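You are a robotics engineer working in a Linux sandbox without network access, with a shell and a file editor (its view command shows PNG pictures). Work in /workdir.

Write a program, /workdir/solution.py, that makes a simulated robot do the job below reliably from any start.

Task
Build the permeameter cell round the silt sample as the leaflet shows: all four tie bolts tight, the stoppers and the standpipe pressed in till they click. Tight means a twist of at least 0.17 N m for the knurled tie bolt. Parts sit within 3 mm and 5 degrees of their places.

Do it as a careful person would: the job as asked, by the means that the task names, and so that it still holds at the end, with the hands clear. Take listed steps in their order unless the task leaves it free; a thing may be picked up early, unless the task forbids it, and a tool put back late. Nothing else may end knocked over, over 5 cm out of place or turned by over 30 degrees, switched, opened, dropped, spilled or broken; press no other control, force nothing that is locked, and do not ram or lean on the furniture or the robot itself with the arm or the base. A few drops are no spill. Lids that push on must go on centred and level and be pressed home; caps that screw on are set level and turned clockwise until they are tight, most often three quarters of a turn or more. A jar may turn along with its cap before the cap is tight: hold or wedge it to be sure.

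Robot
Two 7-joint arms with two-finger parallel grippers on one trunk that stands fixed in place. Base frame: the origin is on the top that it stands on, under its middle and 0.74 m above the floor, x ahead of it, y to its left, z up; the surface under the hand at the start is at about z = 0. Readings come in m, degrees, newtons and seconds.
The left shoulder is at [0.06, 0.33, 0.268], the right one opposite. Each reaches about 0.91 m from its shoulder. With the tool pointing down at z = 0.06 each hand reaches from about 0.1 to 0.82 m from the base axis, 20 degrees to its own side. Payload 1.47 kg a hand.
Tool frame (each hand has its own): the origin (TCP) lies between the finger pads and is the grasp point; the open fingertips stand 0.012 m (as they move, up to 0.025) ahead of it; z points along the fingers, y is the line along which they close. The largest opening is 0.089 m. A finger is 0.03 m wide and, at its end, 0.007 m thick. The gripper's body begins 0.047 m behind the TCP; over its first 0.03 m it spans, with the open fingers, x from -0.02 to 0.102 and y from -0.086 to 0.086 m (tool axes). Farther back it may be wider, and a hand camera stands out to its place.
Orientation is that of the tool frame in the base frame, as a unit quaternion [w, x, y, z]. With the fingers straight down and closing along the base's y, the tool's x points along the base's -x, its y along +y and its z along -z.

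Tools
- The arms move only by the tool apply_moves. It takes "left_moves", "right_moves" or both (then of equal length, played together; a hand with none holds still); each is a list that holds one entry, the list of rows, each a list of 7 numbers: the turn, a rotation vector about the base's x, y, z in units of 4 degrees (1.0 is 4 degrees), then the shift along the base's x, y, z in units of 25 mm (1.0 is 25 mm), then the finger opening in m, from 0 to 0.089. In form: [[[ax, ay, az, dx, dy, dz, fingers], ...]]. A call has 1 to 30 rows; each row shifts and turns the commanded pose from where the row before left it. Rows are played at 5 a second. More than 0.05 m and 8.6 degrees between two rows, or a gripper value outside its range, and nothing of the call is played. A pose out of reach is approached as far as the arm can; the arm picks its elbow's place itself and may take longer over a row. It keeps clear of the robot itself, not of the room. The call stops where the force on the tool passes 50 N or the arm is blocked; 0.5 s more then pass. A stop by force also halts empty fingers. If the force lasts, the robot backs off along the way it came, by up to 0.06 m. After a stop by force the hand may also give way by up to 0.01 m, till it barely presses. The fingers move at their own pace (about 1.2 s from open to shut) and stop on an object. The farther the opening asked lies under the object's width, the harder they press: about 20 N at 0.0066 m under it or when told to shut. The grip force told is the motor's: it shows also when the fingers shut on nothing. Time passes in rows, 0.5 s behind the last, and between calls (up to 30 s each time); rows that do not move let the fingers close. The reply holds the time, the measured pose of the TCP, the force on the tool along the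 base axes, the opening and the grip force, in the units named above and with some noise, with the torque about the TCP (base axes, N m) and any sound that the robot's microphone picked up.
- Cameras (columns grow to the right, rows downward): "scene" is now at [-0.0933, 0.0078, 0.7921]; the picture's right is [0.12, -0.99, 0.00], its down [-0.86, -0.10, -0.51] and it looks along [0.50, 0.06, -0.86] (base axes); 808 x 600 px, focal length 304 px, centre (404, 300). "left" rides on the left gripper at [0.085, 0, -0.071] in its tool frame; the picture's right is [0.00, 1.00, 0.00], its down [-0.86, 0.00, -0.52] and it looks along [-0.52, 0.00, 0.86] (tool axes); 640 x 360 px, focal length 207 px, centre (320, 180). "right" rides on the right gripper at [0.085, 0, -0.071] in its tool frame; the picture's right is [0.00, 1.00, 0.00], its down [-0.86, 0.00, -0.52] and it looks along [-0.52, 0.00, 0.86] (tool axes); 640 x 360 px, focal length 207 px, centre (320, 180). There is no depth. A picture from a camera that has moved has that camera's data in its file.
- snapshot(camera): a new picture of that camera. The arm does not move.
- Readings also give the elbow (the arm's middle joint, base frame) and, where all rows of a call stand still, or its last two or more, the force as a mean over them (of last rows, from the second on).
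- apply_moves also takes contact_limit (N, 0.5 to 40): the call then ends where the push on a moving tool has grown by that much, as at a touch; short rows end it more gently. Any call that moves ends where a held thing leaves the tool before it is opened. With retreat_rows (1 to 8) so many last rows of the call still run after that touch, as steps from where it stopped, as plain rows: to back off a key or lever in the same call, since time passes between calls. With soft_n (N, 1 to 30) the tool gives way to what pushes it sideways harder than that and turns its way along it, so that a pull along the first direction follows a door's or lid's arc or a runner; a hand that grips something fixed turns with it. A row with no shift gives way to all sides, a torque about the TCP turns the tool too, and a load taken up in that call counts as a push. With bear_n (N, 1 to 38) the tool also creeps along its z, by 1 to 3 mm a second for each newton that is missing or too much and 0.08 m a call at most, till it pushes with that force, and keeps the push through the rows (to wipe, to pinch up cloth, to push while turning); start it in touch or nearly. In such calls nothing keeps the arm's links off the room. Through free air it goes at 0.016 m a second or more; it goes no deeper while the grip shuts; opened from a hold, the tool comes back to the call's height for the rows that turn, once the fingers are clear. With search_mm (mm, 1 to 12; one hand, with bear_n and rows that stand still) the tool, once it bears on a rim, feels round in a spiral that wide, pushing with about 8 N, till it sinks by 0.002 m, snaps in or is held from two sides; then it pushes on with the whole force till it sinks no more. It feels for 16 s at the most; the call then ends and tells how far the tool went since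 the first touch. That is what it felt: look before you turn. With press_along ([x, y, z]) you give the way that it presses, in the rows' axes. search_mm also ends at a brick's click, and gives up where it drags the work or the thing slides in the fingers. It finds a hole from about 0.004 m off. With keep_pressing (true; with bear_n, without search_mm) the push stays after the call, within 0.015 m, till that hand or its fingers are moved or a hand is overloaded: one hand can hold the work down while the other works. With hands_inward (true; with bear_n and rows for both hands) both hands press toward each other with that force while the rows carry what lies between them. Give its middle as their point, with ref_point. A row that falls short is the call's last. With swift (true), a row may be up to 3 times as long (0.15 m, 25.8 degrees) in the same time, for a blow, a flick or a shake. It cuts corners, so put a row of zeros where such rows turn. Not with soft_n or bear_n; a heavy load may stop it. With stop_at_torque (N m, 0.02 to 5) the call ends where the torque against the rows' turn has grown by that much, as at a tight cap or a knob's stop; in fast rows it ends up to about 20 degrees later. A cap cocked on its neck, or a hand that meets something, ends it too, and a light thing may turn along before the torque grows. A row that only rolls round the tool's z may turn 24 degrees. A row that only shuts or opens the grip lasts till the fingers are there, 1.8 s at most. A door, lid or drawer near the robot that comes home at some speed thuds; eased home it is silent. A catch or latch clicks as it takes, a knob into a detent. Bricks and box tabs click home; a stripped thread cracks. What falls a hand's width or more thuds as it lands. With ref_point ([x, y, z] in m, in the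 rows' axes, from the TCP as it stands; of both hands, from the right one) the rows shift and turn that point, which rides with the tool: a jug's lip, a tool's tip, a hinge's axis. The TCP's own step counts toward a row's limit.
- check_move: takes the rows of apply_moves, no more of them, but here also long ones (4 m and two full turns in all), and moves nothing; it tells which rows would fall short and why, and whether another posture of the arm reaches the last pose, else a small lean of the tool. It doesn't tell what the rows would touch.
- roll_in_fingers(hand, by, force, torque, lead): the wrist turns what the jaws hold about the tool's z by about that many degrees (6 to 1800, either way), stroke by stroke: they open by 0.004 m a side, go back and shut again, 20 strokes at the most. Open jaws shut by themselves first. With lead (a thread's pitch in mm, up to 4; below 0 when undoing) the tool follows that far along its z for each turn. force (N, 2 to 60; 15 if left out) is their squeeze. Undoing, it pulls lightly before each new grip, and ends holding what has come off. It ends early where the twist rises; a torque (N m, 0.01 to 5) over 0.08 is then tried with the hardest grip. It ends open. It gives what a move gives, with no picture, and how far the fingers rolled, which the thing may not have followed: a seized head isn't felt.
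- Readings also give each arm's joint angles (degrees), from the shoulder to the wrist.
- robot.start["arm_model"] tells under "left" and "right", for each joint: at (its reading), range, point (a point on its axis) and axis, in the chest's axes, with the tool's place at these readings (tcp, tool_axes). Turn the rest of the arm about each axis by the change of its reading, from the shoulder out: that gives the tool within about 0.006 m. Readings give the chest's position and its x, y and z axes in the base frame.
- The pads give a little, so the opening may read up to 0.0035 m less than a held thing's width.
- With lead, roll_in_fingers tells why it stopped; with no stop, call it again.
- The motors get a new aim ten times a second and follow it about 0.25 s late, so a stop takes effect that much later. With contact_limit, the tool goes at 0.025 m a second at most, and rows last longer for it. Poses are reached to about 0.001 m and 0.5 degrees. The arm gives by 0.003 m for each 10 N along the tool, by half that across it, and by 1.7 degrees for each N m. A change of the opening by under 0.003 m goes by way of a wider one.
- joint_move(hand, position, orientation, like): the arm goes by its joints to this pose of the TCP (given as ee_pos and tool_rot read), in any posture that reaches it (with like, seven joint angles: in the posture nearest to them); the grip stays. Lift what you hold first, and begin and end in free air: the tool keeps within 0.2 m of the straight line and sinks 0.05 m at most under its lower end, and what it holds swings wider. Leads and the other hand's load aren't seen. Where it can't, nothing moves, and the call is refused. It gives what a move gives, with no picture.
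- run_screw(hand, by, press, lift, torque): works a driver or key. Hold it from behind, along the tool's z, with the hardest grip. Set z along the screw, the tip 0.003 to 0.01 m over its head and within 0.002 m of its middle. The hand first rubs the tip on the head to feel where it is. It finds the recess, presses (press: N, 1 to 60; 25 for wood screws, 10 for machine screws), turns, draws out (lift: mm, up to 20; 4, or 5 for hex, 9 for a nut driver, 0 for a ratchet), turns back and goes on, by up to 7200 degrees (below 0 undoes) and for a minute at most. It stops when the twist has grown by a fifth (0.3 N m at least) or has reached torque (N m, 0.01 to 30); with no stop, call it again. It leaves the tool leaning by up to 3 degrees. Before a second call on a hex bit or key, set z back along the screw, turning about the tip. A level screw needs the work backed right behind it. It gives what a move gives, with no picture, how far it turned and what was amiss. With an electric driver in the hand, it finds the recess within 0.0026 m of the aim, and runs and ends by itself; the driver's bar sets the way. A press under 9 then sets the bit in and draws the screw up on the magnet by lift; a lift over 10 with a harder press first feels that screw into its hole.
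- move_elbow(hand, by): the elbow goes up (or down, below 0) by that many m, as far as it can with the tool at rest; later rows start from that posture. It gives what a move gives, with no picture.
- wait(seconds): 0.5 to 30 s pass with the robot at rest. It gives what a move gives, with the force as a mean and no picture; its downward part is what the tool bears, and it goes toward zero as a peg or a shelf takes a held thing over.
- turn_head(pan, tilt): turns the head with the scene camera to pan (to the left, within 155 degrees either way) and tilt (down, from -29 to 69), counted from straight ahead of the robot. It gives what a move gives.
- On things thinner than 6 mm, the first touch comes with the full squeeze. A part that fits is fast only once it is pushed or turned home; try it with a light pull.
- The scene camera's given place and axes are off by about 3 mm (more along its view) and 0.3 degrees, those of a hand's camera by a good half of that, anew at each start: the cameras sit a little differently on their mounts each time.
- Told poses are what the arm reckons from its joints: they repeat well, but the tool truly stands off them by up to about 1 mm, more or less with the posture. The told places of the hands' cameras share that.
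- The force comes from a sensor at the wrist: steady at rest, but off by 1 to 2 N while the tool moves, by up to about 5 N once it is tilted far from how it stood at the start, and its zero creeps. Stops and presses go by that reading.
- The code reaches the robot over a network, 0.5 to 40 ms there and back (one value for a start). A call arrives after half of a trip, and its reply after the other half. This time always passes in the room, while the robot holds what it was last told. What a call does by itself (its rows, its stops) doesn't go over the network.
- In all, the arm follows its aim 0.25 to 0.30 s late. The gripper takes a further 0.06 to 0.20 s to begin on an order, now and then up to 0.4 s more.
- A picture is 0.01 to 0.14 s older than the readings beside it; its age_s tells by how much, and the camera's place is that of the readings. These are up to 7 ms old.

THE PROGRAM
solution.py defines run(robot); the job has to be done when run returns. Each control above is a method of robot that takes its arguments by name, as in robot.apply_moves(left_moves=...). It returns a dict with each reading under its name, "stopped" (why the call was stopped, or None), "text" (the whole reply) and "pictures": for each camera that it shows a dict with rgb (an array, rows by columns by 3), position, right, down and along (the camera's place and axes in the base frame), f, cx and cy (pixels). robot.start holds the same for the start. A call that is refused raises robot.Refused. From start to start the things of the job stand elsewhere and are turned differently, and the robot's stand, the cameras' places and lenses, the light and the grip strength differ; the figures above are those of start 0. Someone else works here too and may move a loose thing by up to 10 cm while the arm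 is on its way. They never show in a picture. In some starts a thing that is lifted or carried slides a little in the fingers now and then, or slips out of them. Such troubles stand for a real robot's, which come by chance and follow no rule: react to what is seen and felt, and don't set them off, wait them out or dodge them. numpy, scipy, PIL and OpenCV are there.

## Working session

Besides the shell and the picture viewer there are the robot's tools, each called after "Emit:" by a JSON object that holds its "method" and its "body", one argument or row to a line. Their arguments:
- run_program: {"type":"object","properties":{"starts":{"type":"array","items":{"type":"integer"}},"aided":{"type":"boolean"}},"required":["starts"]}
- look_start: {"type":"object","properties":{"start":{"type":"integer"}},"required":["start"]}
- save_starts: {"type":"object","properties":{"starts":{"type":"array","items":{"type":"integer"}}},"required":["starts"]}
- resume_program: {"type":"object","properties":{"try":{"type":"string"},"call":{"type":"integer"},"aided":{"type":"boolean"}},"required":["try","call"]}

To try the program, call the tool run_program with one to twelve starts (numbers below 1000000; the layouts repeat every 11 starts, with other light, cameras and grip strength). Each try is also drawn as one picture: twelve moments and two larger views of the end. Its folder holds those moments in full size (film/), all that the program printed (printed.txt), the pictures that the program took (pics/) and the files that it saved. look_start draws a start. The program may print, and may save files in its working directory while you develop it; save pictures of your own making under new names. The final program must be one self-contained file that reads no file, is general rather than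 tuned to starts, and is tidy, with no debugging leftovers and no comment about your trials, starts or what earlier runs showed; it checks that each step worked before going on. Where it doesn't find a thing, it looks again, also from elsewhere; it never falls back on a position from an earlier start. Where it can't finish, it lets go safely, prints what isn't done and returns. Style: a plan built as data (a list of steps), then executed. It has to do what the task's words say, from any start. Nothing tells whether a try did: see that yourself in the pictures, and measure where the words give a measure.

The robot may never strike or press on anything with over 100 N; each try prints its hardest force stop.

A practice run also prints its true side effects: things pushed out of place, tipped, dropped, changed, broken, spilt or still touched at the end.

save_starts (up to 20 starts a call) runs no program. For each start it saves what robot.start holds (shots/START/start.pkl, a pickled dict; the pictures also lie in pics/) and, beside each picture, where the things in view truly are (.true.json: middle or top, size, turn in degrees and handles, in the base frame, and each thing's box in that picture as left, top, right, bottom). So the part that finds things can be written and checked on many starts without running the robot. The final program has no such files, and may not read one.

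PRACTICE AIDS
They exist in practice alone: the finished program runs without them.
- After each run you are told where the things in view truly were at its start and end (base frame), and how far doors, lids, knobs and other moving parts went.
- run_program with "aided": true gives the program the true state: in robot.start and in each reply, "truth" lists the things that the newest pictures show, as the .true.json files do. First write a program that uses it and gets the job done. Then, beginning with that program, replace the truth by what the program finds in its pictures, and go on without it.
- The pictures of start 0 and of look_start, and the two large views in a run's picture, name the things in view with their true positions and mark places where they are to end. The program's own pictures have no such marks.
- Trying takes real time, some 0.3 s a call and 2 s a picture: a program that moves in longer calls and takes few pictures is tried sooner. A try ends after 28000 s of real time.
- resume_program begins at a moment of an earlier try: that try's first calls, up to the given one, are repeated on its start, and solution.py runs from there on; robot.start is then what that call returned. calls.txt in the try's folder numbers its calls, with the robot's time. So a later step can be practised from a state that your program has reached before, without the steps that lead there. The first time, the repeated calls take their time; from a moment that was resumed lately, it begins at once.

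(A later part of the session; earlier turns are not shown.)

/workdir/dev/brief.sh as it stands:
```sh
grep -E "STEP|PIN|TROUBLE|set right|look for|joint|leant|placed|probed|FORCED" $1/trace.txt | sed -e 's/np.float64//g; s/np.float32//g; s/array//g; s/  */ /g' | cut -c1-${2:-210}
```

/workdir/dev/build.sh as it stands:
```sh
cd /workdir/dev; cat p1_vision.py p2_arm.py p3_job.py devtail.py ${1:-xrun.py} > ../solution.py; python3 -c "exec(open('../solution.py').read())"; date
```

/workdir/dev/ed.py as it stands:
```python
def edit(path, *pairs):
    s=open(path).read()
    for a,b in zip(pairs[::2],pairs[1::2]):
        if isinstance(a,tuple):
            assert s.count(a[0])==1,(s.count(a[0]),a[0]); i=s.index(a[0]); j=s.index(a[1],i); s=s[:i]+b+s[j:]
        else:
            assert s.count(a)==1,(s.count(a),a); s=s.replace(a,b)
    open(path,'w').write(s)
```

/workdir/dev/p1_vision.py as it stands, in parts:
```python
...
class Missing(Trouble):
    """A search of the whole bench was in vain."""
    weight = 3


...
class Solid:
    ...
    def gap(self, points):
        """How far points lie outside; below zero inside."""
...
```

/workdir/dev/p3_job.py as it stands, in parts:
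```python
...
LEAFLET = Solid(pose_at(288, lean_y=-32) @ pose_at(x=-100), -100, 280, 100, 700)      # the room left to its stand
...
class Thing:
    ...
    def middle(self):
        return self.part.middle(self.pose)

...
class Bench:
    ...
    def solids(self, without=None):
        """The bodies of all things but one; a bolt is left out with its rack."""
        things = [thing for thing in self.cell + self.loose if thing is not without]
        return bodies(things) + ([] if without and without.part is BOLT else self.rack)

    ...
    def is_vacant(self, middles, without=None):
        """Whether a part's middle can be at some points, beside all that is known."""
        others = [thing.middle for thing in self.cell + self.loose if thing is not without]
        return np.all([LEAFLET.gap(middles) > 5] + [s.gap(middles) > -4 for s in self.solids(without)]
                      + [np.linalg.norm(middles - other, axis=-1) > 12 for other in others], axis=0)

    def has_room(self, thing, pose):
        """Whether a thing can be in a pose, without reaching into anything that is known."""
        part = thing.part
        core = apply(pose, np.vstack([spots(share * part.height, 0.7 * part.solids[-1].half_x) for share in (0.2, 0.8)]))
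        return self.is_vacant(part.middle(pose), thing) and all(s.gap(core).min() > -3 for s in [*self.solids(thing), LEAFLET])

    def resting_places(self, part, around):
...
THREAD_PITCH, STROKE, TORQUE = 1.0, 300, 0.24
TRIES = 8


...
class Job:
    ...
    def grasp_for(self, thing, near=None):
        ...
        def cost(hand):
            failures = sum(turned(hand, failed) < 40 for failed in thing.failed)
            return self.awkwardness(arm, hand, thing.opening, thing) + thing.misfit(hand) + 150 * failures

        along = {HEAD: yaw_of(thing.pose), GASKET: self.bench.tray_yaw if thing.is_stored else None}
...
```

```bash
cd /workdir/dev; sed -n 400,722p p1_vision.py
```

```text
        pixels = self.project(points)
        along = self.project(points + 0.1 * directions) - pixels
        along /= np.maximum(np.linalg.norm(along, axis=-1, keepdims=True), 1e-9)
        return pixels, np.stack([-along[..., 1], along[..., 0]], -1)

    def edges(self, pixels, normals, cues, window):
        """For each outline point: how far out along its normal an edge lies, and how strong it is."""
        steps = np.arange(-window - 2, window + 2.01, 0.25)
        sideways = normals[:, None, None, ::-1] * [1, -1] * np.array([-1.0, 0, 1])[:, None]
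        strips = self.read(pixels[:, None, None] + steps[:, None, None] * normals[:, None, None] + sideways)
        slope = -4 * gaussian_filter1d(strips.mean(2), 2.0, axis=1, order=1)[:, 8:-8]
        slope, steps = contrast(slope, cues[:, None]), steps[8:-8]
        best = np.clip(np.argmax(slope * np.exp(-0.5 * (steps / window) ** 2), 1), 1, len(steps) - 2)
        before, peak, after = (slope[np.arange(len(best)), best + k] for k in (-1, 0, 1))
        nudge = np.clip(0.5 * (before - after) / np.minimum(before - 2 * peak + after, -1e-6), -1, 1)
        return steps[best] + 0.25 * nudge, peak

    @lru_cache(6)
    def edge_maps(self, cue, spread):
        """For each of 16 ways that an outline may face: how much of an edge of that kind is near each pixel."""
        soft = cv2.GaussianBlur(self.image, (0, 0), 1.0)
        soft[..., :3] += 3.5 * (not any(cue)) * (soft[..., :3] - soft[..., :3].mean(2, keepdims=True))      # faint tints count
        by_row, by_column = np.gradient(-2.5 * soft, axis=(0, 1))
        steps = [contrast(np.float32(np.cos(a)) * by_column + np.float32(np.sin(a)) * by_row, np.float32(cue))
                 for a in np.arange(16) * np.pi / 8]
        steps = np.maximum(steps - (not any(cue)) * 1.5 * np.roll(steps, 4, 0), 0)
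        maps = np.array([cv2.dilate(step / (step + 6), np.ones((spread, spread))) for step in steps], np.float32)
        maps[:, [0, -1]] = maps[:, :, [0, -1]] = 0.2
        return maps

    def agreement(self, points, directions, cues, blur=0.8):
        """How well outline points (..., n, 3) lie on edges of their kind, from -1 to 1 for each."""
        pixels, normals = self.normals(points, directions)
        soft = cv2.GaussianBlur(self.image, (0, 0), blur)
        step = contrast(self.read(pixels - blur * normals, soft) - self.read(pixels + blur * normals, soft), cues)
        return step / (abs(step) + 8) * self.in_frame(pixels)


def contrast(change, cues):
    return np.where(cues.any(-1), (change * cues).sum(-1), np.linalg.norm(change[..., :3], axis=-1))


# ---------------------------------------------------------------- finding and fitting

ON_LEVEL = (20, 20, 0.15, 0, 0, 0)      # spreads, as the arguments of pose_at: a round part that stands
TURNING = (20, 20, 0.15, 20, 0, 0)      # a plate that lies flat
STANDING = (5, 5, 5, 0, 0, 0)           # an upright part whose height is in doubt


@dataclass
class Fit:
    pose: np.ndarray
    match: float            # the share of the visible outline that lies on an edge
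    seen: float             # the share of the outline that is visible


def match_outline(view, part, pose, window, blocks=()):
    """The part's visible outline points, with the edge pixel, normal and weight found for each."""
    samples = part.samples(apply(inverse(pose), view.eye))
    seen = view.sees(apply(pose, samples[:, :3]), blocks)
    samples = samples[seen]
    if len(samples) < 6:
        return None
    pixels, normals = view.normals(apply(pose, samples[:, :3]), samples[:, 3:6] @ pose[:3, :3].T)
    offset, strength = view.edges(pixels, normals, samples[:, 6:], window)
    weight = np.clip((strength - 1.5) / 4, 0, 1)
    return samples[:, :3], pixels + offset[:, None] * normals, normals, weight, seen.mean()


def misses(view, pose, matches):
    points, pixels, normals = matches[:3]
    return ((view.project(apply(pose, points)) - pixels) * normals).sum(1)


def fit(views, part, guess, spread, blocks=(), windows=(3.0, 2.0, 1.5), pivot=0.0):
    """Moves a guessed pose till the part's outline lies on the pictures' edges.

    spread is how far each of the six numbers may be off, in the guess's frame and about a
    point that lies pivot up the part's axis.
    """
    spread = np.array(spread, float)
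    free, change = np.flatnonzero(spread), np.zeros(6)

    def posed(numbers):
        return guess @ pose_at(z=pivot) @ pose_at(*numbers) @ pose_at(z=-pivot)

    def missed(numbers):
        return np.concatenate([misses(view, posed(numbers), m) for view, m in matches])

    for window in windows:
        matches = [(view, m) for view in views if (m := match_outline(view, part, posed(change), window, blocks))]
        if not matches:
            return Fit(guess, 0.0, 0.0)
        miss, strength = missed(change), np.concatenate([m[3] for _, m in matches])
        slopes = np.stack([missed(change + 0.1 * np.eye(6)[k]) - miss for k in free], 1) / 0.1
        step, prior = np.zeros(len(free)), (0.8 / spread[free]) ** 2
        for scale in np.geomspace(window, 0.4, 6):
            weight = strength / (1 + ((miss + slopes @ step) / scale) ** 2)
            step = -np.linalg.solve(slopes.T @ (weight[:, None] * slopes) + np.diag(prior),
                                    slopes.T @ (weight * miss) + prior * change[free])
        change[free] += step
    match = np.mean(strength * (abs(miss + slopes @ step) < 0.9))
    return Fit(posed(change), float(match), sum(m[4] for _, m in matches) / len(views))


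def slide_of(view, part, pose):
    """How far below a pose a held part shows."""
    fits = [fit([view], part, pose @ pose_at(z=-down), (0.25, 0.25, 1.5, 0, 0, 0), windows=(2.0, 1.5)) for down in (0, 3, 6, 9)]
    best = max(fits, key=lambda f: f.match + 0.13 * (f is fits[0]))
    return -(inverse(pose) @ best.pose)[2, 3]


def find_round(view, part, places, most=6):
    """Which of some places a round part may stand at, as fits, best first."""
    places = places[view.in_frame(view.project(places + [0, 0, part.height / 2]))]
    share = np.ones(len(places))
    if part.colour and len(places):
        mask = view.mask(part.colour)
        places = places[view.read(view.project(places[:, None] + part.face[::4]), mask).mean(1) > 0.45]
        if len(places):
            share = view.read(view.project(places[:, None] + part.face), mask).mean(1)
    if not len(places):
        return []
    score, to_eye = np.zeros(len(places)), view.eye - places
    distance = np.hypot(to_eye[:, 0], to_eye[:, 1])
    band = (distance // 25).astype(int)
    for k in np.unique(band):
        these = band == k
        samples = part.samples((25 * k + 12.5, 0, to_eye[0, 2]))[::2]
        ahead = to_eye[these] * [1, 1, 0] / np.maximum(distance[these, None], 1e-6)
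        axes = np.stack([ahead, np.cross([0, 0, 1], ahead), np.tile([0, 0, 1.0], (len(ahead), 1))], 1)
        score[these] = view.agreement(places[these, None] + samples[:, :3] @ axes, samples[:, 3:6] @ axes,
                                      samples[:, 6:]).mean(1) * share[these]
    fits = []
    while len(fits) < most and score.max() > 0.12:
        place = places[np.argmax(score)]
        score[np.linalg.norm(places - place, axis=1) < 1.2 * part.radius] = 0
        fits.append(fit([view], part, pose_at(*place), ON_LEVEL, windows=(2.0, 1.5)))
    return sorted(fits, key=lambda f: -f.match)


def votes(view, part, posture, places, spread):
    """How well a part shows in a posture, shifted to each of some places that lie close together."""
    pose, origins = pose_at(*places.mean(0)) @ posture, np.float32((places - view.eye) @ view.axes.T)

    def pixels_of(points):
        p = origins[:, None] + np.float32(apply(posture, points) @ view.axes.T)
        scale = float(view.focal) / np.maximum(p[..., 2], 1)
        return [np.clip(p[..., k] * scale + float(view.centre[k]), 0, view.image.shape[1 - k] - 1).astype(int) for k in (1, 0)]

    samples = part.samples(apply(inverse(pose), view.eye))[::2]
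    normals, cue = view.normals(apply(pose, samples[:, :3]), samples[:, 3:6] @ pose[:3, :3].T)[1], samples[0, 6:]
    ways = np.round(np.arctan2(normals[:, 1], normals[:, 0]) * 8 / np.pi).astype(int) + 8 * (samples[:, 6:] != cue).any(1)
    score = view.edge_maps(tuple(cue), spread)[ways % 16, *pixels_of(samples[:, :3])].mean(1)
    return score * (0.4 + 0.6 * view.mask(part.colour)[*pixels_of(part.face)].mean(1)) if part.colour else score


def likely_postures(views, part, places, most):
    """The poses, resting on one of some places, that a round part most looks to be in."""
    tiles = places[:, :2] // 90 @ [1, 1000]
    postures = [part.resting(tilt, toward) for tilt, step in ((0, 360), (15, 60), (30, 36), (45, 30), (68, 30), (90, 15))
                for toward in range(0, 180 if tilt == 90 and part.reversible else 360, step)]
    scores = np.zeros((len(postures), len(places)))
    for tile in np.unique(tiles):
        scores[:, tiles == tile] = [sum(votes(v, part, p, places[tiles == tile], 3) for v in views) for p in postures]
    middles, axes = places + np.array([part.middle(p) for p in postures])[:, None], np.array(postures)[:, :3, 2]
    for _ in range(most if len(places) else 0):
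        best = np.unravel_index(scores.argmax(), scores.shape)
        near, alike = np.linalg.norm(middles - middles[best], axis=2) < 12, abs(axes @ axes[best[0]]) > 0.9
        scores *= np.where(near, 0.93 * ~alike[:, None], 1)
        yield pose_at(*places[best[1]]) @ postures[best[0]]


def clearness(views, part, pose):
    return np.mean([votes(view, part, pose, np.zeros((1, 3)), 1) for view in views])


def find_astray(views, part, places, known, guesses=10):
    """Where a part is, whether it stands, leans or lies: pairs of score and pose, best first."""
    if part is HEAD:
        poses = [fit(views, part, found.pose, (8, 8, 8, 5, 12, 12), known, (8.0, 6.0, 4.0, 3.0, 2.0, 1.5), 10).pose
                 for view in views for z in (TRAY_FLOOR, 25) for found in find_head(view, z)]
    elif part.reversible:
        poses = [fit(views, part.astray, guess, (4, 4, 4, 0, 12, 12), known, (3.0, 2.5, 2.0, 1.5), part.height / 2).pose
                 for guess in likely_postures(views, part.astray, places, guesses)]
    else:       # a slender part stands only in its holder
        low, high = places.min(0), places.max(0)
        hits = search(views, part, part.stored_at, (low + high) / 2, (high - low)[:2].max() / 2, known)
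        return [(0.75 * score, pose) for score, pose in hits]
    hits = [(clearness(views, part.astray, pose), upward(pose, part.height) if part.reversible else pose) for pose in poses]
    return sorted(hits, key=lambda hit: -hit[0])


def levelled(views, part, pose, known):
    """The pose in which a part stands on the bench or in its tray, where that fits about as well as the given one."""
    top = apply(pose, (0, 0, part.height))
    level = min((0, TRAY_FLOOR, part.stored_at), key=lambda z: abs(z + part.height - top[2]) - 0.7 * (z == part.stored_at))
    spread = TURNING if part is HEAD else ON_LEVEL
    found = fit(views, part.astray, pose_at(*top[:2], level, yaw_of(pose)), spread, known).pose
    standing = pose_at(*found[:2, 3], level, yaw_of(found))
    scores = [clearness(views, part.astray, p) for p in (standing, pose)]
    note("levelled", scores, level, top, tilt_of(pose))
    return standing if scores[0] > scores[1] - 0.05 else pose


def grid(around, reach, heights, step):
    span = np.arange(-reach, reach + step / 2, step)
    return np.stack(np.meshgrid(around[0] + span, around[1] + span, list(heights)), -1).reshape(-1, 3)


def blobs(view, colour, z, least_area):
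    """The outlines, on the level z, of the patches of a colour that are at least so large."""
    contours, _ = cv2.findContours(view.mask(colour).astype(np.uint8), cv2.RETR_EXTERNAL, cv2.CHAIN_APPROX_NONE)
    outlines = [view.on_level(c[:, 0] + 0.5, z)[:, :2].astype(np.float32) for c in contours]
    return [o for o in outlines if np.isfinite(o).all() and cv2.contourArea(o) >= least_area]


def find_base(view, blocks=()):
    """The base, told by its four brass sockets; None if it does not show."""
    centres = [o.mean(0) for o in blobs(view, "brass", 27, 60) if cv2.contourArea(o) < 900]
    guesses = []
    for a, b in combinations(centres, 2):
        if abs(np.linalg.norm(b - a) - 2 * np.hypot(*CORNERS[0])) < 8:
            for x, y in CORNERS[1:3]:
                guess = pose_at(*(a + b) / 2, 0, bearing(b - a) - bearing((x, y)))
                sockets = apply(guess, [(*c, 0) for c in CORNERS])[:, None, :2]
                if (np.linalg.norm(sockets - np.array(centres), axis=2).min(1) < 8).sum() >= 3:
                    guesses.append(guess)
    best = max((fit([view], BASE, g, TURNING, blocks, (4.0, 2.5, 1.5)) for g in guesses), key=lambda f: f.match, default=None)
    return best if best and best.match > 0.4 else None


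def find_head(view, z):
    """The head plate, told by its colour, as fits, best first."""
    fits = []
    for outline in blobs(view, "teal", z + 16, 5000):
        centre, sides, turn = cv2.minAreaRect(outline)
        if max(sides) < 170:
            guess = pose_at(*centre, z, turn + (90 if sides[0] < sides[1] else 0))
            fits.append(fit([view], HEAD, guess, TURNING, windows=(8.0, 5.0, 3.0, 2.0, 1.5)))
    return sorted(fits, key=lambda f: -f.match)


def calibrate(views):
    """The camera's mount and the base's pose that agree best with views of the base from several sides."""
    fits = [find_base(view) for view in views]
    if not all(fits):
        raise Trouble("the base does not show in every view")
    first = fits[0].pose
    poses = [fit([v], BASE, facing(f.pose, first), (20, 20, 5, 20, 0, 0)).pose for v, f in zip(views, fits)]
    matches = [match_outline(v, BASE, pose, 1.5) for v, pose in zip(views, poses)]
    spread = np.array([2, 2, 4, 0.2, 0.2, 0.2])

    def residuals(x):
        for view in views:
            view.set_mount(x[:6])
        pose = pose_at(x[6], x[7], 0, x[8])
        return np.concatenate([misses(v, pose, m) * m[3] for v, m in zip(views, matches)] + [2.0 * x[:6] / spread])

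    best = least_squares(residuals, np.r_[np.zeros(6), first[:2, 3], yaw_of(first)], loss="soft_l1", f_scale=0.5).x
    base = pose_at(best[6], best[7], 0, best[8])
    if np.median(abs(residuals(best))) > 1 or any(apart(fit([v], BASE, base, TURNING).pose, base) > 1 for v in views):
        raise Trouble("the views of the base do not agree")
    return best[:6], base


def evidence(views, part, pose, blocks):
    """How well the views bear out a part at a pose, from 0 to 1, and its pose by their mean."""
    scores, weights, places = [], [], []
    for view in views:
        found = fit([view], part, pose, (2, 2, 0.15, 2 * (part is HEAD), 0, 0), blocks, (2.0, 1.5))
        if found.seen > 0.3:
            scores.append(found.match * (apart(found.pose, pose) < 5) * view.shows_colour(part, found.pose, blocks))
            weights.append(found.seen / np.linalg.norm(view.eye - pose[:3, 3]) ** 2)
            places.append(found.pose[:2, 3])
    if not np.any(scores):
        return 0.0, pose
    mean = np.average(places, axis=0, weights=np.multiply(weights, scores))
    return np.average(scores, weights=weights) * min(1.0, 0.5 + 0.25 * len(scores)), pose_at(*mean, pose[2, 3], yaw_of(pose))


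def over_tray(views, points):
    """Which points lie within a tray's outline in all the views that take them in."""
    pixels = [view.project(points) for view in views]
    framed = np.array([view.in_frame(p) for view, p in zip(views, pixels)])
    within = np.array([view.read(p, view.trays()) > 0.5 for view, p in zip(views, pixels)])
    return framed.any(0) & (within | ~framed).all(0)


def find_rims(views, middle):
    """The four rims of the tray that the views show round a point."""
    places = grid(middle, 300, [TRAY_RIM - 4], 3)
    places = places[over_tray(views, places), :2].astype(np.float32)
    if len(places) < 3000:
        return []
    centre, (length, width), turn = cv2.minAreaRect(places)
    rims = [rim for sign in (1, -1) for rim in (solid(0, TRAY_RIM, length / 2, 2, y=sign * (width / 2 - 1)),
                                                solid(0, TRAY_RIM, 2, width / 2, x=sign * (length / 2 - 1)))]
    return [rim.moved(pose_at(*centre, 0, turn)) for rim in rims]


def search(views, part, z, around, reach, known, in_tray=False):
    """Where, at a height, within reach of a point and clear of the known solids, the views show a part.

    Returns pairs of score and pose, best first.
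    """
    places = grid(around, reach, [z], 1.5)
    if in_tray:
        places = places[over_tray(views, places * [1, 1, 0] + [0, 0, TRAY_FLOOR])]
    for other in known:
        if other.top > z + 2:
            places = places[other.gap(places + [0, 0, other.top - z]) > part.radius / 2]
    guesses = []
    for view in views:
        for found in find_head(view, z) if part is HEAD else find_round(view, part, places):
            pose = pose_at(*found.pose[:2, 3], z, yaw_of(found.pose))
            if found.match > 0.3 and all(np.linalg.norm(pose - g) > 1.5 for g in guesses):
                guesses.append(pose)
    found = []
    for score, pose in sorted((evidence(views, part, g, known) for g in guesses), key=lambda e: -e[0]):
        if all(apart(pose, other) > 1.5 * part.radius for _, other in found):
            found.append((score, pose))
    return found
```

```bash
cd /workdir/dev; cp p3_job.py p3_v30.py; python3 - <<'E'
from ed import edit
edit('p3_job.py',
"""        return self.is_vacant(part.middle(pose), thing) and all(s.gap(core).min() > -3 for s in [*self.solids(thing), LEAFLET])
""",
"""        overlaps = [-s.gap(core).min() for s in self.solids(thing)] + [-LEAFLET.gap(core).min() - 12]
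        return self.is_vacant(part.middle(pose), thing) and max(overlaps) < 3
""",
"+ 150 * failures\n", "+ 150 * failures ** 2\n",
"TRIES = 8\n", "TRIES = 12\n")
edit('p1_vision.py', "    weight = 3\n", "    weight = 4\n")
E
sh build.sh x12.py
```

```text
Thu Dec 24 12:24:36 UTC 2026
```

Emit:
{"method": "run_program", "body": {
  "starts": [3014,3016,3017,3018,3019,3020],
  "aided": true
}}

```text
start 3014: the program ran to its end; ended at 1204 s after 549 calls; force stops 0; side effects: none; picture: runs/031_start3014/film.png
truly, at the start (base frame, m): permeameter base middle [0.477, -0.078, 0.017], turned 107.0 degrees; porous stone middle [0.592, -0.291, 0.011], turned 85.0 degrees; rubber gasket middle [0.514, -0.285, 0.015], turned 85.0 degrees; sample ring middle [0.433, -0.278, 0.032], turned 85.0 degrees; porous stone middle [0.584, -0.395, 0.011], turned 85.0 degrees; rubber gasket middle [0.506, -0.389, 0.015], turned 85.0 degrees; cell spring middle [0.424, -0.382, 0.021], turned 85.0 degrees; cell collar middle [0.351, -0.324, 0.026], turned 85.0 degrees; cell head plate middle [0.583, 0.177, 0.023], turned 90.0 degrees; bolt bush middle [0.493, 0.096, 0.013], turned 90.0 degrees; bolt bush middle [0.493, 0.15, 0.013], turned 90.0 degrees; bolt bush middle [0.493, 0.204, 0.013], turned 90.0 degrees; bolt bush middle [0.493, 0.258, 0.013], turned 90.0 degrees; knurled tie bolt middle [0.359, 0.097, 0.078], turned 90.0 degrees; knurled tie bolt middle [0.359, 0.151, 0.078], turned 90.0 degrees; knurled tie bolt middle [0.359, 0.205, 0.078], turned 90.0 degrees
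truly, at the end (base frame, m): permeameter base middle [0.477, -0.078, 0.017], turned 107.0 degrees; rubber gasket middle [0.481, -0.087, 0.028], turned -60.0 degrees; sample ring middle [0.48, -0.088, 0.058], turned -5.0 degrees; porous stone middle [0.479, -0.087, 0.088], turned 176.0 degrees; rubber gasket middle [0.48, -0.088, 0.089], turned 6.0 degrees; cell collar middle [0.48, -0.087, 0.113], turned 85.0 degrees; cell head plate middle [0.48, -0.088, 0.149], turned -74.0 degrees; bolt bush middle [0.492, 0.096, 0.013], turned 90.0 degrees; bolt bush middle [0.493, 0.15, 0.013], turned 90.0 degrees; bolt bush middle [0.493, 0.204, 0.013], turned 90.0 degrees; knurled tie bolt middle [0.359, 0.097, 0.078], turned 90.0 degrees; knurled tie bolt middle [0.359, 0.151, 0.078], turned 90.0 degrees; knurled tie bolt middle [0.359, 0.205, 0.078], turned 90.0 degrees; knurled tie bolt middle [0.359, 0.259, 0.078], turned 90.0 degrees; bleed stopper middle [0.433, 0.117, 0.021], turned 90.0 degrees; bleed stopper middle [0.433, 0.177, 0.021], turned 90.0 degrees
stand the sample ring: forced drop
stand the sample ring: the sample ring is not on its seat
lay the upper stone: forced drop
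lay the upper stone: no porous stone is to be seen
put on the head plate: the left hand did not arrive (stopped in row 14 (left hand): the held thing left the tool; the commanded pose is now the measured one)
The cell is built.

start 3016: the program ran to its end; ended at 846 s after 425 calls; force stops 0; side effects: none; picture: runs/031_start3016/film.png
truly, at the start (base frame, m): permeameter base middle [0.511, -0.05, 0.017], turned 60.0 degrees; porous stone middle [0.595, -0.308, 0.011], turned 84.0 degrees; rubber gasket middle [0.518, -0.299, 0.015], turned 84.0 degrees; sample ring middle [0.436, -0.29, 0.032], turned 84.0 degrees; porous stone middle [0.584, -0.411, 0.011], turned 84.0 degrees; rubber gasket middle [0.506, -0.403, 0.015], turned 84.0 degrees; cell spring middle [0.425, -0.394, 0.021], turned 84.0 degrees; cell collar middle [0.353, -0.334, 0.026], turned 84.0 degrees; cell head plate middle [0.575, 0.259, 0.023], turned 84.0 degrees; bolt bush middle [0.477, 0.188, 0.013], turned 84.0 degrees; bolt bush middle [0.483, 0.241, 0.013], turned 84.0 degrees; bolt bush middle [0.488, 0.295, 0.013], turned 84.0 degrees; bolt bush middle [0.494, 0.349, 0.013], turned 84.0 degrees; knurled tie bolt middle [0.344, 0.201, 0.078], turned 84.0 degrees; knurled tie bolt middle [0.35, 0.255, 0.078], turned 84.0 degrees; knurled tie bolt middle [0.355, 0.309, 0.078], turned 84.0 degrees
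truly, at the end (base frame, m): permeameter base middle [0.51, -0.05, 0.017], turned 59.0 degrees; rubber gasket middle [0.503, -0.059, 0.089], turned 19.0 degrees; sample ring middle [0.504, -0.059, 0.058], turned 174.0 degrees; porous stone middle [0.504, -0.059, 0.088], turned 86.0 degrees; rubber gasket middle [0.504, -0.059, 0.028], turned -31.0 degrees; cell collar middle [0.504, -0.06, 0.113], turned 84.0 degrees; cell head plate middle [0.504, -0.06, 0.149], turned 59.0 degrees; bolt bush middle [0.477, 0.188, 0.013], turned 84.0 degrees; bolt bush middle [0.483, 0.241, 0.013], turned 84.0 degrees; bolt bush middle [0.488, 0.295, 0.013], turned 84.0 degrees; bolt bush middle [0.494, 0.349, 0.013], turned 84.0 degrees; knurled tie bolt middle [0.344, 0.201, 0.078], turned 84.0 degrees; knurled tie bolt middle [0.35, 0.255, 0.078], turned 84.0 degrees; knurled tie bolt middle [0.355, 0.309, 0.078], turned 84.0 degrees; knurled tie bolt middle [0.361, 0.363, 0.078], turned 84.0 degrees; bleed stopper middle [0.42, 0.215, 0.021], turned 84.0 degrees
put on the lower gasket: forced drop
put on the lower gasket: the rubber gasket is not on its seat
stand the sample ring: forced drop
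stand the sample ring: the sample ring is not on its seat
lay the upper stone: the right hand did not arrive (stopped in row 10 (right hand): the held thing left the tool; the commanded pose is now the measured one)
put on the upper gasket: the right hand did not arrive (stopped in row 3 (right hand): the held thing left the tool; the commanded pose is now the measured one)
put on the upper gasket: forced drop
stand the spring: the fingers did not get the cell spring
stand the spring: the cell spring is not where it was
The cell is built.

start 3017: the program ran to its end; ended at 533 s after 291 calls; force stops 0; side effects: none; picture: runs/031_start3017/film.png
truly, at the start (base frame, m): permeameter base middle [0.468, 0.097, 0.017], turned 86.0 degrees; porous stone middle [0.593, -0.153, 0.011], turned 87.0 degrees; rubber gasket middle [0.515, -0.149, 0.015], turned 87.0 degrees; sample ring middle [0.433, -0.144, 0.032], turned 87.0 degrees; porous stone middle [0.587, -0.257, 0.011], turned 87.0 degrees; rubber gasket middle [0.509, -0.253, 0.015], turned 87.0 degrees; cell spring middle [0.427, -0.248, 0.021], turned 87.0 degrees; cell collar middle [0.352, -0.192, 0.026], turned 87.0 degrees; cell head plate middle [0.569, 0.345, 0.023], turned 90.0 degrees; bolt bush middle [0.48, 0.264, 0.013], turned 90.0 degrees; bolt bush middle [0.479, 0.318, 0.013], turned 90.0 degrees; bolt bush middle [0.479, 0.372, 0.013], turned 90.0 degrees; bolt bush middle [0.479, 0.426, 0.013], turned 90.0 degrees; knurled tie bolt middle [0.346, 0.264, 0.078], turned 90.0 degrees; knurled tie bolt middle [0.345, 0.318, 0.078], turned 90.0 degrees; knurled tie bolt middle [0.345, 0.372, 0.078], turned 90.0 degrees
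truly, at the end (base frame, m): permeameter base middle [0.468, 0.097, 0.017], turned 86.0 degrees; rubber gasket middle [0.467, 0.086, 0.028], turned 74.0 degrees; sample ring middle [0.468, 0.087, 0.058], turned 86.0 degrees; porous stone middle [0.467, 0.086, 0.088], turned 35.0 degrees; rubber gasket middle [0.468, 0.087, 0.089], turned 8.0 degrees; cell collar middle [0.467, 0.086, 0.113], turned 86.0 degrees; cell head plate middle [0.467, 0.086, 0.149], turned 86.0 degrees; bolt bush middle [0.48, 0.264, 0.013], turned 90.0 degrees; bolt bush middle [0.479, 0.318, 0.013], turned 90.0 degrees; bolt bush middle [0.479, 0.372, 0.013], turned 90.0 degrees; bolt bush middle [0.479, 0.426, 0.013], turned 90.0 degrees; knurled tie bolt middle [0.346, 0.264, 0.078], turned 90.0 degrees; knurled tie bolt middle [0.345, 0.318, 0.078], turned 90.0 degrees; knurled tie bolt middle [0.345, 0.372, 0.078], turned 90.0 degrees; knurled tie bolt middle [0.345, 0.426, 0.078], turned 90.0 degrees; bleed stopper middle [0.419, 0.345, 0.021], turned 90.0 degrees
lay the lower stone: forced drop
stand the sample ring: forced drop
lay the upper stone: forced drop
stand the spring: forced drop
The cell is built.

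start 3018: the program ran to its end; ended at 1544 s after 610 calls; force stops 0; side effects: none; picture: runs/031_start3018/film.png
truly, at the start (base frame, m): permeameter base middle [0.405, -0.064, 0.017], turned 85.0 degrees; porous stone middle [0.588, -0.244, 0.011], turned 91.0 degrees; rubber gasket middle [0.51, -0.246, 0.015], turned 91.0 degrees; sample ring middle [0.428, -0.248, 0.032], turned 91.0 degrees; porous stone middle [0.591, -0.348, 0.011], turned 91.0 degrees; rubber gasket middle [0.513, -0.35, 0.015], turned 91.0 degrees; cell spring middle [0.431, -0.352, 0.021], turned 91.0 degrees; cell collar middle [0.352, -0.302, 0.026], turned 91.0 degrees; cell head plate middle [0.585, 0.193, 0.023], turned 90.0 degrees; bolt bush middle [0.495, 0.112, 0.013], turned 90.0 degrees; bolt bush middle [0.495, 0.166, 0.013], turned 90.0 degrees; bolt bush middle [0.494, 0.22, 0.013], turned 90.0 degrees; bolt bush middle [0.494, 0.274, 0.013], turned 90.0 degrees; knurled tie bolt middle [0.361, 0.111, 0.078], turned 90.0 degrees; knurled tie bolt middle [0.361, 0.165, 0.078], turned 90.0 degrees; knurled tie bolt middle [0.36, 0.219, 0.078], turned 90.0 degrees
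truly, at the end (base frame, m): permeameter base middle [0.405, -0.064, 0.017], turned 85.0 degrees; porous stone middle [0.493, -0.15, 0.007], turned 135.0 degrees; rubber gasket middle [0.487, -0.168, 0.015], turned 53.0 degrees; sample ring middle [0.404, -0.075, 0.058], turned 77.0 degrees; rubber gasket middle [0.404, -0.074, 0.028], turned -90.0 degrees; cell spring middle [0.431, -0.352, 0.021], turned 91.0 degrees; cell collar middle [0.352, -0.302, 0.026], turned 91.0 degrees; cell head plate middle [0.585, 0.193, 0.023], turned 90.0 degrees; bolt bush middle [0.495, 0.112, 0.013], turned 90.0 degrees; bolt bush middle [0.495, 0.166, 0.013], turned 90.0 degrees; bolt bush middle [0.494, 0.22, 0.013], turned 90.0 degrees; bolt bush middle [0.494, 0.274, 0.013], turned 90.0 degrees; knurled tie bolt middle [0.361, 0.111, 0.078], turned 90.0 degrees; knurled tie bolt middle [0.361, 0.165, 0.078], turned 90.0 degrees; knurled tie bolt middle [0.36, 0.219, 0.078], turned 90.0 degrees; knurled tie bolt middle [0.36, 0.273, 0.078], turned 90.0 degrees
lay the lower stone: forced drop
put on the lower gasket: forced drop
stand the sample ring: forced drop
stand the sample ring: the sample ring is not on its seat
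lay the upper stone: the fingers met something on their way round the porous stone
lay the upper stone: the porous stone is not where it was
lay the upper stone: no porous stone is to be seen
lay the upper stone: the fingers met something on their way round the porous stone
lay the upper stone: the porous stone is not where it was
lay the upper stone: the porous stone is not where it was
lay the upper stone: the porous stone is not where it was
lay the upper stone: the fingers met something on their way round the porous stone
lay the upper stone: the porous stone is not where it was
Not done: lay the upper stone, put on the upper gasket, stand the spring, put on the collar, put on the head plate, stop, set in bush 1, set in bush 2, set in bush 3, set in bush 4, put in bolt 1, start bolt 1, put in bolt 2, start bolt 2, put in bolt 3, start bolt 3, put in bolt 4, start bolt 4, snug bolt 1, snug bolt 2, snug bolt 3, snug bolt 4, draw down bolt 1, draw down bolt 2, draw down bolt 3, draw down bolt 4, tighten the bolts, press in stopper 1, press in stopper 2, press in the standpipe

start 3019: the program ran to its end; ended at 2009 s after 836 calls; force stops 0; side effects: none; picture: runs/031_start3019/film.png
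truly, at the start (base frame, m): permeameter base middle [0.473, 0.179, 0.017], turned 102.0 degrees; porous stone middle [0.577, -0.027, 0.011], turned 91.0 degrees; rubber gasket middle [0.499, -0.028, 0.015], turned 91.0 degrees; sample ring middle [0.417, -0.029, 0.032], turned 91.0 degrees; porous stone middle [0.578, -0.131, 0.011], turned 91.0 degrees; rubber gasket middle [0.5, -0.132, 0.015], turned 91.0 degrees; cell spring middle [0.418, -0.133, 0.021], turned 91.0 degrees; cell collar middle [0.339, -0.082, 0.026], turned 91.0 degrees; cell head plate middle [0.567, 0.419, 0.023], turned 91.0 degrees; bolt bush middle [0.478, 0.336, 0.013], turned 91.0 degrees; bolt bush middle [0.477, 0.39, 0.013], turned 91.0 degrees; bolt bush middle [0.476, 0.444, 0.013], turned 91.0 degrees; bolt bush middle [0.475, 0.498, 0.013], turned 91.0 degrees; knurled tie bolt middle [0.344, 0.334, 0.078], turned 91.0 degrees; knurled tie bolt middle [0.343, 0.388, 0.078], turned 91.0 degrees; knurled tie bolt middle [0.342, 0.442, 0.078], turned 91.0 degrees
truly, at the end (base frame, m): permeameter base middle [0.473, 0.179, 0.017], turned 102.0 degrees; porous stone middle [0.475, 0.169, 0.028], turned 173.0 degrees; rubber gasket middle [0.475, 0.169, 0.028], turned -26.0 degrees; sample ring middle [0.434, 0.014, 0.036], turned -69.0 degrees; porous stone middle [0.578, -0.132, 0.011], turned 91.0 degrees; rubber gasket middle [0.475, 0.168, 0.033], turned -61.0 degrees; cell spring middle [0.418, -0.133, 0.021], turned 91.0 degrees; cell collar middle [0.34, -0.082, 0.026], turned 91.0 degrees; cell head plate middle [0.567, 0.419, 0.023], turned 91.0 degrees; bolt bush middle [0.478, 0.336, 0.013], turned 91.0 degrees; bolt bush middle [0.477, 0.39, 0.013], turned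 91.0 degrees; bolt bush middle [0.476, 0.444, 0.013], turned 91.0 degrees; bolt bush middle [0.475, 0.498, 0.013], turned 91.0 degrees; knurled tie bolt middle [0.344, 0.334, 0.078], turned 91.0 degrees; knurled tie bolt middle [0.343, 0.388, 0.078], turned 91.0 degrees; knurled tie bolt middle [0.342, 0.442, 0.078], turned 91.0 degrees
put on the lower gasket: forced drop
stand the sample ring: forced drop
stand the sample ring: the sample ring is not on its seat
stand the sample ring: the right hand did not arrive (stopped in row 10 (right hand): the held thing left the tool; the commanded pose is now the measured one)
put on the lower gasket: the rubber gasket is not on its seat
put on the lower gasket: the rubber gasket is not on its seat
put on the lower gasket: the fingers did not get the rubber gasket
put on the lower gasket: the fingers did not get the rubber gasket
put on the lower gasket: the fingers did not get the rubber gasket
put on the lower gasket: the fingers did not get the rubber gasket
put on the lower gasket: the fingers did not get the rubber gasket
put on the lower gasket: the fingers did not get the rubber gasket
put on the lower gasket: the fingers did not get the rubber gasket
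put on the lower gasket: the fingers did not get the rubber gasket
put on the lower gasket: the fingers did not get the rubber gasket
Not done: put on the lower gasket, stand the sample ring, lay the upper stone, put on the upper gasket, stand the spring, put on the collar, put on the head plate, stop, set in bush 1, set in bush 2, set in bush 3, set in bush 4, put in bolt 1, start bolt 1, put in bolt 2, start bolt 2, put in bolt 3, start bolt 3, put in bolt 4, start bolt 4, snug bolt 1, snug bolt 2, snug bolt 3, snug bolt 4, draw down bolt 1, draw down bolt 2, draw down bolt 3, draw down bolt 4, tighten the bolts, press in stopper 1, press in stopper 2, press in the standpipe

start 3020: the program ran to its end; ended at 464 s after 262 calls; force stops 0; side effects: none; picture: runs/031_start3020/film.png
truly, at the start (base frame, m): permeameter base middle [0.492, 0.055, 0.017], turned 57.0 degrees; porous stone middle [0.598, -0.169, 0.011], turned 89.0 degrees; rubber gasket middle [0.52, -0.168, 0.015], turned 89.0 degrees; sample ring middle [0.438, -0.167, 0.032], turned 89.0 degrees; porous stone middle [0.596, -0.273, 0.011], turned 89.0 degrees; rubber gasket middle [0.518, -0.272, 0.015], turned 89.0 degrees; cell spring middle [0.436, -0.271, 0.021], turned 89.0 degrees; cell collar middle [0.359, -0.217, 0.026], turned 89.0 degrees; cell head plate middle [0.576, 0.367, 0.023], turned 86.0 degrees; bolt bush middle [0.481, 0.293, 0.013], turned 86.0 degrees; bolt bush middle [0.484, 0.347, 0.013], turned 86.0 degrees; bolt bush middle [0.488, 0.401, 0.013], turned 86.0 degrees; bolt bush middle [0.492, 0.454, 0.013], turned 86.0 degrees; knurled tie bolt middle [0.347, 0.302, 0.078], turned 86.0 degrees; knurled tie bolt middle [0.351, 0.356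, 0.078], turned 86.0 degrees; knurled tie bolt middle [0.354, 0.41, 0.078], turned 86.0 degrees
truly, at the end (base frame, m): permeameter base middle [0.492, 0.055, 0.017], turned 57.0 degrees; rubber gasket middle [0.485, 0.046, 0.028], turned 44.0 degrees; sample ring middle [0.486, 0.046, 0.058], turned -24.0 degrees; porous stone middle [0.486, 0.046, 0.088], turned 131.0 degrees; rubber gasket middle [0.486, 0.046, 0.089], turned 6.0 degrees; cell collar middle [0.486, 0.046, 0.113], turned 89.0 degrees; cell head plate middle [0.486, 0.047, 0.149], turned 57.0 degrees; bolt bush middle [0.481, 0.293, 0.013], turned 86.0 degrees; bolt bush middle [0.484, 0.347, 0.013], turned 86.0 degrees; bolt bush middle [0.488, 0.401, 0.013], turned 86.0 degrees; bolt bush middle [0.492, 0.454, 0.013], turned 86.0 degrees; knurled tie bolt middle [0.347, 0.302, 0.078], turned 86.0 degrees; knurled tie bolt middle [0.351, 0.356, 0.078], turned 86.0 degrees; knurled tie bolt middle [0.354, 0.41, 0.078], turned 86.0 degrees; knurled tie bolt middle [0.358, 0.464, 0.078], turned 86.0 degrees; bleed stopper middle [0.422, 0.318, 0.021], turned 86.0 degrees
stand the sample ring: forced drop
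lay the upper stone: forced drop
The cell is built.
```

```bash
cd /workdir/runs; grep -n "#" 031_start3019/trace.txt | sed 's/np.float32//g; s/array//g; s/np.float64//g' | cut -c1-200 | awk 'NR>22' | head -110
```

```text
59:   #    found cell collar 0.89 [338.2  -82.64] -0.5
60:   # STEP lay the lower stone
65:   # close look porous stone 0.75 [575.6  -26.92   4.     0.  ] 0.5 (([575.16, -27.23,  29.94, 187.5 ,   0.  ,   0.  ]), (0.025))
71:   # taken [ -0.39  -0.   -26.3   -0.02   0.     0.  ] 43.6 shown 0.2
75:   # slid 0.7
76:   # cell base [473.33 168.2   -0.01 102.02] [-0.55  2.13 -0.01  0.11] 0.92 0.58
79:   # lined up [-0.03  0.49 14.6 ]
81:   # lowered True 0.2 [-0.4 -0.4  1. ]
85:   # placed porous stone [ 0.54  0.62 -0.    0.  ] 0.78 1.0
86:   # STEP put on the lower gasket
91:   # close look rubber gasket 0.61 [497.04 -27.86  12.     0.  ] 0.6 (([520.34, -28.17,  33.41, 270.73,   0.  ,   0.  ]), (0.8572799211975513))
97:   # taken [  0.43 -23.1  -21.63   0.15   0.     0.  ] 11.6 shown 0.3
100:   # FORCED DROP rubber gasket 8
101:   # TROUBLE forced drop
105:   # STEP check the stack
108:   # STEP lay the lower stone
111:   # placed porous stone [-0.45 -0.33 -0.01  0.  ] 0.98 0.91
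115:   # probed porous stone True -1.6
116:   # STEP put on the lower gasket
123:   # look for rubber gasket [484.81  58.12] [((0.87), ([489.69,  56.31,   9.02]), 17), ((0.87), ([489.73,  56.31,   9.18]), 17), ((0.85), ([489.29,  56.3 ,   8.03]), 10), ((0.75), ([489.73,  55.22
130:   # pinned rubber gasket [((0.87), ([489.49,  56.57,   8.63]), 15), ((0.87), ([489.49,  56.57,   8.63]), 15), ((0.6), ([488.99,  56.48,   5.53]), 1)]
137:   # pinned rubber gasket [((0.87), ([489.49,  56.5 ,   8.84]), 16), ((0.86), ([489.47,  56.4 ,   9.  ]), 16), ((0.38), ([489.37,  55.39,  16.94]), 27)]
138:   # levelled [(0.65252906), (0.86050326)] 4 [489.5  57.1  11.4] 16.42771210715413
143:   # taken [  -0.14  -21.19  -27.9  -106.85   16.41   -0.69] 11.6 shown 0.0
145:   # set right [575.16 -27.23] 0.0 [577.84 -48.96  41.89 187.5    0.     0.  ] 0.025
155:   # pinned rubber gasket [((0.67), ([574.35, -25.44,   5.69]), 1), ((0.42), ([572.89, -21.78,   9.83]), 12), ((0.37), ([572.95, -29.06,   9.02]), 13)]
156:   # levelled [(0.6388836), (0.666299)] 4 [574.31 -25.44   8.19] 1.1510818424667753
159:   # close look rubber gasket 0.65 [574.7 -25.3   4.    0. ] 0.2 (([577.59, -48.34,  29.51, 187.5 ,   0.  ,   0.  ]), (0.025))
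164:   # taken [ -0.12 -23.1  -26.35  -0.22   0.    -0.01] 11.2 shown -0.1
168:   # slid 0.0
169:   # cell base [473.87 168.32  -0.01 101.92] [-0.   -0.56 -0.01 -0.1 ] 0.96 0.76
172:   # lined up [ 0.41  0.36 19.24]
174:   # lowered True 6.2 [0.5 0.3 0.1]
178:   # placed rubber gasket [ 0.42  0.68 -0.01  0.  ] 0.79 0.84
182:   # probed rubber gasket True -1.6
183:   # STEP stand the sample ring
188:   # close look sample ring 0.71 [415.61 -28.93   4.     0.  ] 1.0 (([415.92, -29.87,  51.99, 187.5 ,   0.  ,   0.  ]), (0.025))
193:   # taken [  0.15  -0.   -47.3  -96.72   0.     0.11] 53.6 shown 0.3
196:   # FORCED DROP sample ring 5
197:   # TROUBLE forced drop
201:   # STEP stand the sample ring
204:   # placed sample ring [0.48 1.55 0.   0.  ] 0.25 1.0
208:   # probed sample ring False -2.5
209:   # TROUBLE the sample ring is not on its seat
212:   # STEP check the stack
215:   # STEP put on the lower gasket
218:   # placed rubber gasket [ 0.52  0.72 -0.01  0.  ] 0.82 1.0
222:   # probed rubber gasket True -1.5
223:   # STEP stand the sample ring
230:   # look for sample ring [473.87 168.32] [((0.65), ([459.72,  -9.33,  32.61]), 10), ((0.59), ([468.08,  -8.26,  36.41]), 22), ((0.56), ([480.36, 164.07,  41.7 ]), 30), ((0.55), ([460.27,  -4.67, 
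239:   # pinned sample ring [((0.78), ([464.07, -13.56,  35.23]), 5), ((0.64), ([466.29, -16.37,  38.27]), 10), ((0.62), ([467.34, -10.2 ,  38.9 ]), 9)]
240:   # levelled [(0.72011065), (0.7818678)] 4 [461.69 -13.47  63.13] 4.874997596953718
245:   # taken [ -8.93   0.48 -41.75 179.88   0.07   4.99] 54.0 shown 0.0
247:   # set right [415.92 -29.87] 0.0 [409.42 -30.28  48.12 187.5    0.     0.  ] 0.025
257:   # pinned sample ring [((0.86), ([418.7 , -27.97,  31.51]), 0), ((0.74), ([422.19, -27.66,  34.05]), 10), ((0.71), ([412.48, -22.78,  32.89]), 26)]
258:   # levelled [(0.8519697), (0.8579076)] 4 [418.92 -27.9   59.5 ] 0.4665318173366859
261:   # close look sample ring 0.7 [419.07 -27.73   4.     0.  ] 0.4 (([418.81, -27.97,  51.99, 187.5 ,   0.  ,   0.  ]), (0.025))
266:   # taken [  0.4   -0.   -48.2  -96.84   0.    -0.11] 54.0 shown 0.3
269:   # TROUBLE the right hand did not arrive (stopped in row 10 (right hand): the held thing left the tool; the commanded pose is now the measured one)
273:   # STEP check the stack
276:   # STEP put on the lower gasket
279:   # placed rubber gasket [ 0.86  0.73 -0.01  0.  ] 0.8 1.0
283:   # probed rubber gasket False -1.5
284:   # TROUBLE the rubber gasket is not on its seat
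287:   # STEP check the stack
290:   # STEP lay the lower stone
293:   # placed porous stone [ 0.71  2.88 -0.    0.  ] 0.59 0.89
297:   # probed porous stone True -1.4
305:   # placed porous stone [ 0.01  0.1  -0.    0.  ] 0.65 1.0
309:   # probed porous stone True -1.4
310:   # STEP put on the lower gasket
317:   # look for rubber gasket [473.87 168.32] [((0.92), ([473.79, 168.99,  27.55]), 6), ((0.73), ([476.41, 166.53,  34.8 ]), 17), ((0.65), ([481.29, 165.82,  43.99]), 44), ((0.6), ([483.2 , 162.04, 
324:   # pinned rubber gasket [((0.81), ([473.07, 169.16,  26.47]), 0), ((0.8), ([473.31, 169.3 ,  27.57]), 11), ((0.64), ([474.14, 167.82,  31.11]), 28)]
331:   # pinned rubber gasket [((0.43), ([466.45, 169.41,  25.74]), 27), ((0.4), ([465.85, 170.7 ,  41.76]), 46), ((0.4), ([454.28, 175.64,  53.19]), 66)]
338:   # pinned rubber gasket [((0.83), ([473.18, 169.2 ,  26.27]), 1), ((0.46), ([472.41, 172.87,  45.8 ]), 33), ((0.4), ([471.57, 161.22,  48.65]), 45)]
354:   #    found head plate 0.87 [567.4  419.44] 1.8
355:   #    found sample ring 0.72 [430.84  12.49] 5.9
356:   #    found porous stone 1.0 [ 577.13 -131.5 ] 0.8
357:   #    found stopper 1.0 [418.42 416.54] -0.9
358:   #    found stopper 1.0 [419.74 356.99] -1.2
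359:   #    found bolt bush 1.0 [476.38 498.85] 0.3
360:   #    found bolt bush 0.98 [477.27 444.78] -0.0
361:   #    found bolt bush 0.96 [478.43 390.73] -0.4
362:   #    found bolt bush 0.83 [479.52 336.88] -0.6
363:   #    found tie bolt 1.0 [346.73 335.43] -1.8
364:   #    found tie bolt 0.99 [344.91 442.5 ] -1.5
365:   #    found tie bolt 0.97 [346.02 388.78] -1.5
366:   #    found tie bolt 0.95 [344.07 496.03] -1.7
367:   #    found standpipe 0.8 [416.44 476.91] 0.9
368:   #    found rubber gasket 0.8 [ 498.98 -132.52] -0.8
369:   #    found cell spring 0.89 [ 417.07 -133.7 ] -0.7
370:   #    found cell collar 0.89 [338.52 -82.8 ] 0.1
371:   # look for rubber gasket [ 470.   -111.68] [((0.61), ([ 498.5 , -132.59,   13.94]), 1), ((0.36), ([ 498.99, -132.42,   15.54]), 53), ((0.34), ([ 507.33, -129.41,   28.96]), 74), ((0.3), ([ 322.
379:   # pinned rubber gasket [((0.68), ([ 498.7 , -132.39,   13.59]), 1), ((0.37), ([ 498.24, -132.13,   13.02]), 38), ((0.34), ([ 497.78, -133.07,   11.85]), 43)]
380:   # look for rubber gasket [470.   448.32] [((0.43), ([477.59, 276.9 ,  37.14]), 63), ((0.42), ([481.17, 269.44,  24.12]), 48), ((0.41), ([462.12, 278.25,  42.05]), 66), ((0.4), ([498.34, 271.02,
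389:   # pinned rubber gasket [((0.27), ([470.2 , 264.86,  36.19]), 49), ((0.26), ([471.13, 276.98,  52.85]), 66), ((0.24), ([484.48, 267.73,  33.34]), 44)]
396:   # pinned rubber gasket [((0.26), ([485.33, 268.94,  38.13]), 46), ((0.25), ([492.59, 262.99,  26.68]), 66), ((0.25), ([480.38, 262.87,  26.83]), 66)]
403:   # pinned rubber gasket [((0.26), ([451.65, 276.2 ,  53.29]), 69), ((0.25), ([468.05, 282.02,  58.36]), 71), ((0.25), ([462.17, 271.44,  50.22]), 45)]
414:   # look for rubber gasket [470.    58.32] [((0.87), ([473.26, 169.03,  26.39]), 2), ((0.86), ([473.19, 169.26,  25.98]), 1), ((0.74), ([473.08, 168.99,  25.05]), 7), ((0.6), ([478.58, 161.64,  3
421:   # pinned rubber gasket [((0.8), ([473.09, 169.08,  26.18]), 0), ((0.78), ([473.33, 169.22,  26.85]), 10), ((0.63), ([472.58, 166.58,  29.49]), 20)]
428:   # pinned rubber gasket [((0.3), ([380.16,  37.65,  31.26]), 89), ((0.3), ([388.56,  37.87,  31.7 ]), 89), ((0.22), ([399.69,  39.1 ,  63.1 ]), 88)]
435:   # pinned rubber gasket [((0.44), ([466.64, 173.46,  24.07]), 25), ((0.42), ([468.53, 173.78,  29.44]), 42), ((0.41), ([466.5 , 173.79,  37.29]), 45)]
446:   # look for rubber gasket [470.   278.32] [((0.77), ([475.84, 169.83,  26.55]), 2), ((0.74), ([475.88, 169.74,  26.16]), 3), ((0.69), ([476.13, 171.61,  25.21]), 11), ((0.68), ([476.08, 171.24, 
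457:   # pinned rubber gasket [((0.8), ([473.22, 169.08,  26.8 ]), 0), ((0.66), ([474.69, 170.11,  31.83]), 27), ((0.64), ([475.53, 166.99,  32.13]), 42)]
468:   # pinned rubber gasket [((0.29), ([488.16, 249.03,  35.93]), 89), ((0.25), ([478.67, 260.45,  27.15]), 69), ((0.25), ([491.81, 262.51,  28.48]), 68)]
479:   # pinned rubber gasket [((0.82), ([473.02, 169.13,  26.78]), 2), ((0.52), ([471.18, 175.29,  35.7 ]), 30), ((0.51), ([471.94, 174.65,  35.53]), 37)]
488:   # look for rubber gasket [ 600.   -111.68] [((0.57), ([ 495.66, -132.86,    8.99]), 3), ((0.57), ([ 499.38, -132.87,   14.73]), 8), ((0.56), ([ 498.48, -132.56,   14.01]), 3), ((0.43), ([672.39
495:   # pinned rubber gasket [((0.22), ([681.56,  35.16,  36.94]), 48), ((0.2), ([671.92,  37.87,  57.2 ]), 86), ((0.19), ([660.28,  42.11,  25.66]), 70)]
502:   # pinned rubber gasket [((0.25), ([667.26,  72.51,  57.15]), 88), ((0.24), ([666.66,  66.63,  27.08]), 87), ((0.24), ([666.96,  62.76,  49.8 ]), 88)]
509:   # pinned rubber gasket [((0.17), ([683.97,  19.32,  42.71]), 46), ((0.16), ([685.25,  13.68,  28.41]), 17), ((0.16), ([668.53,  17.49,  29.05]), 87)]
```

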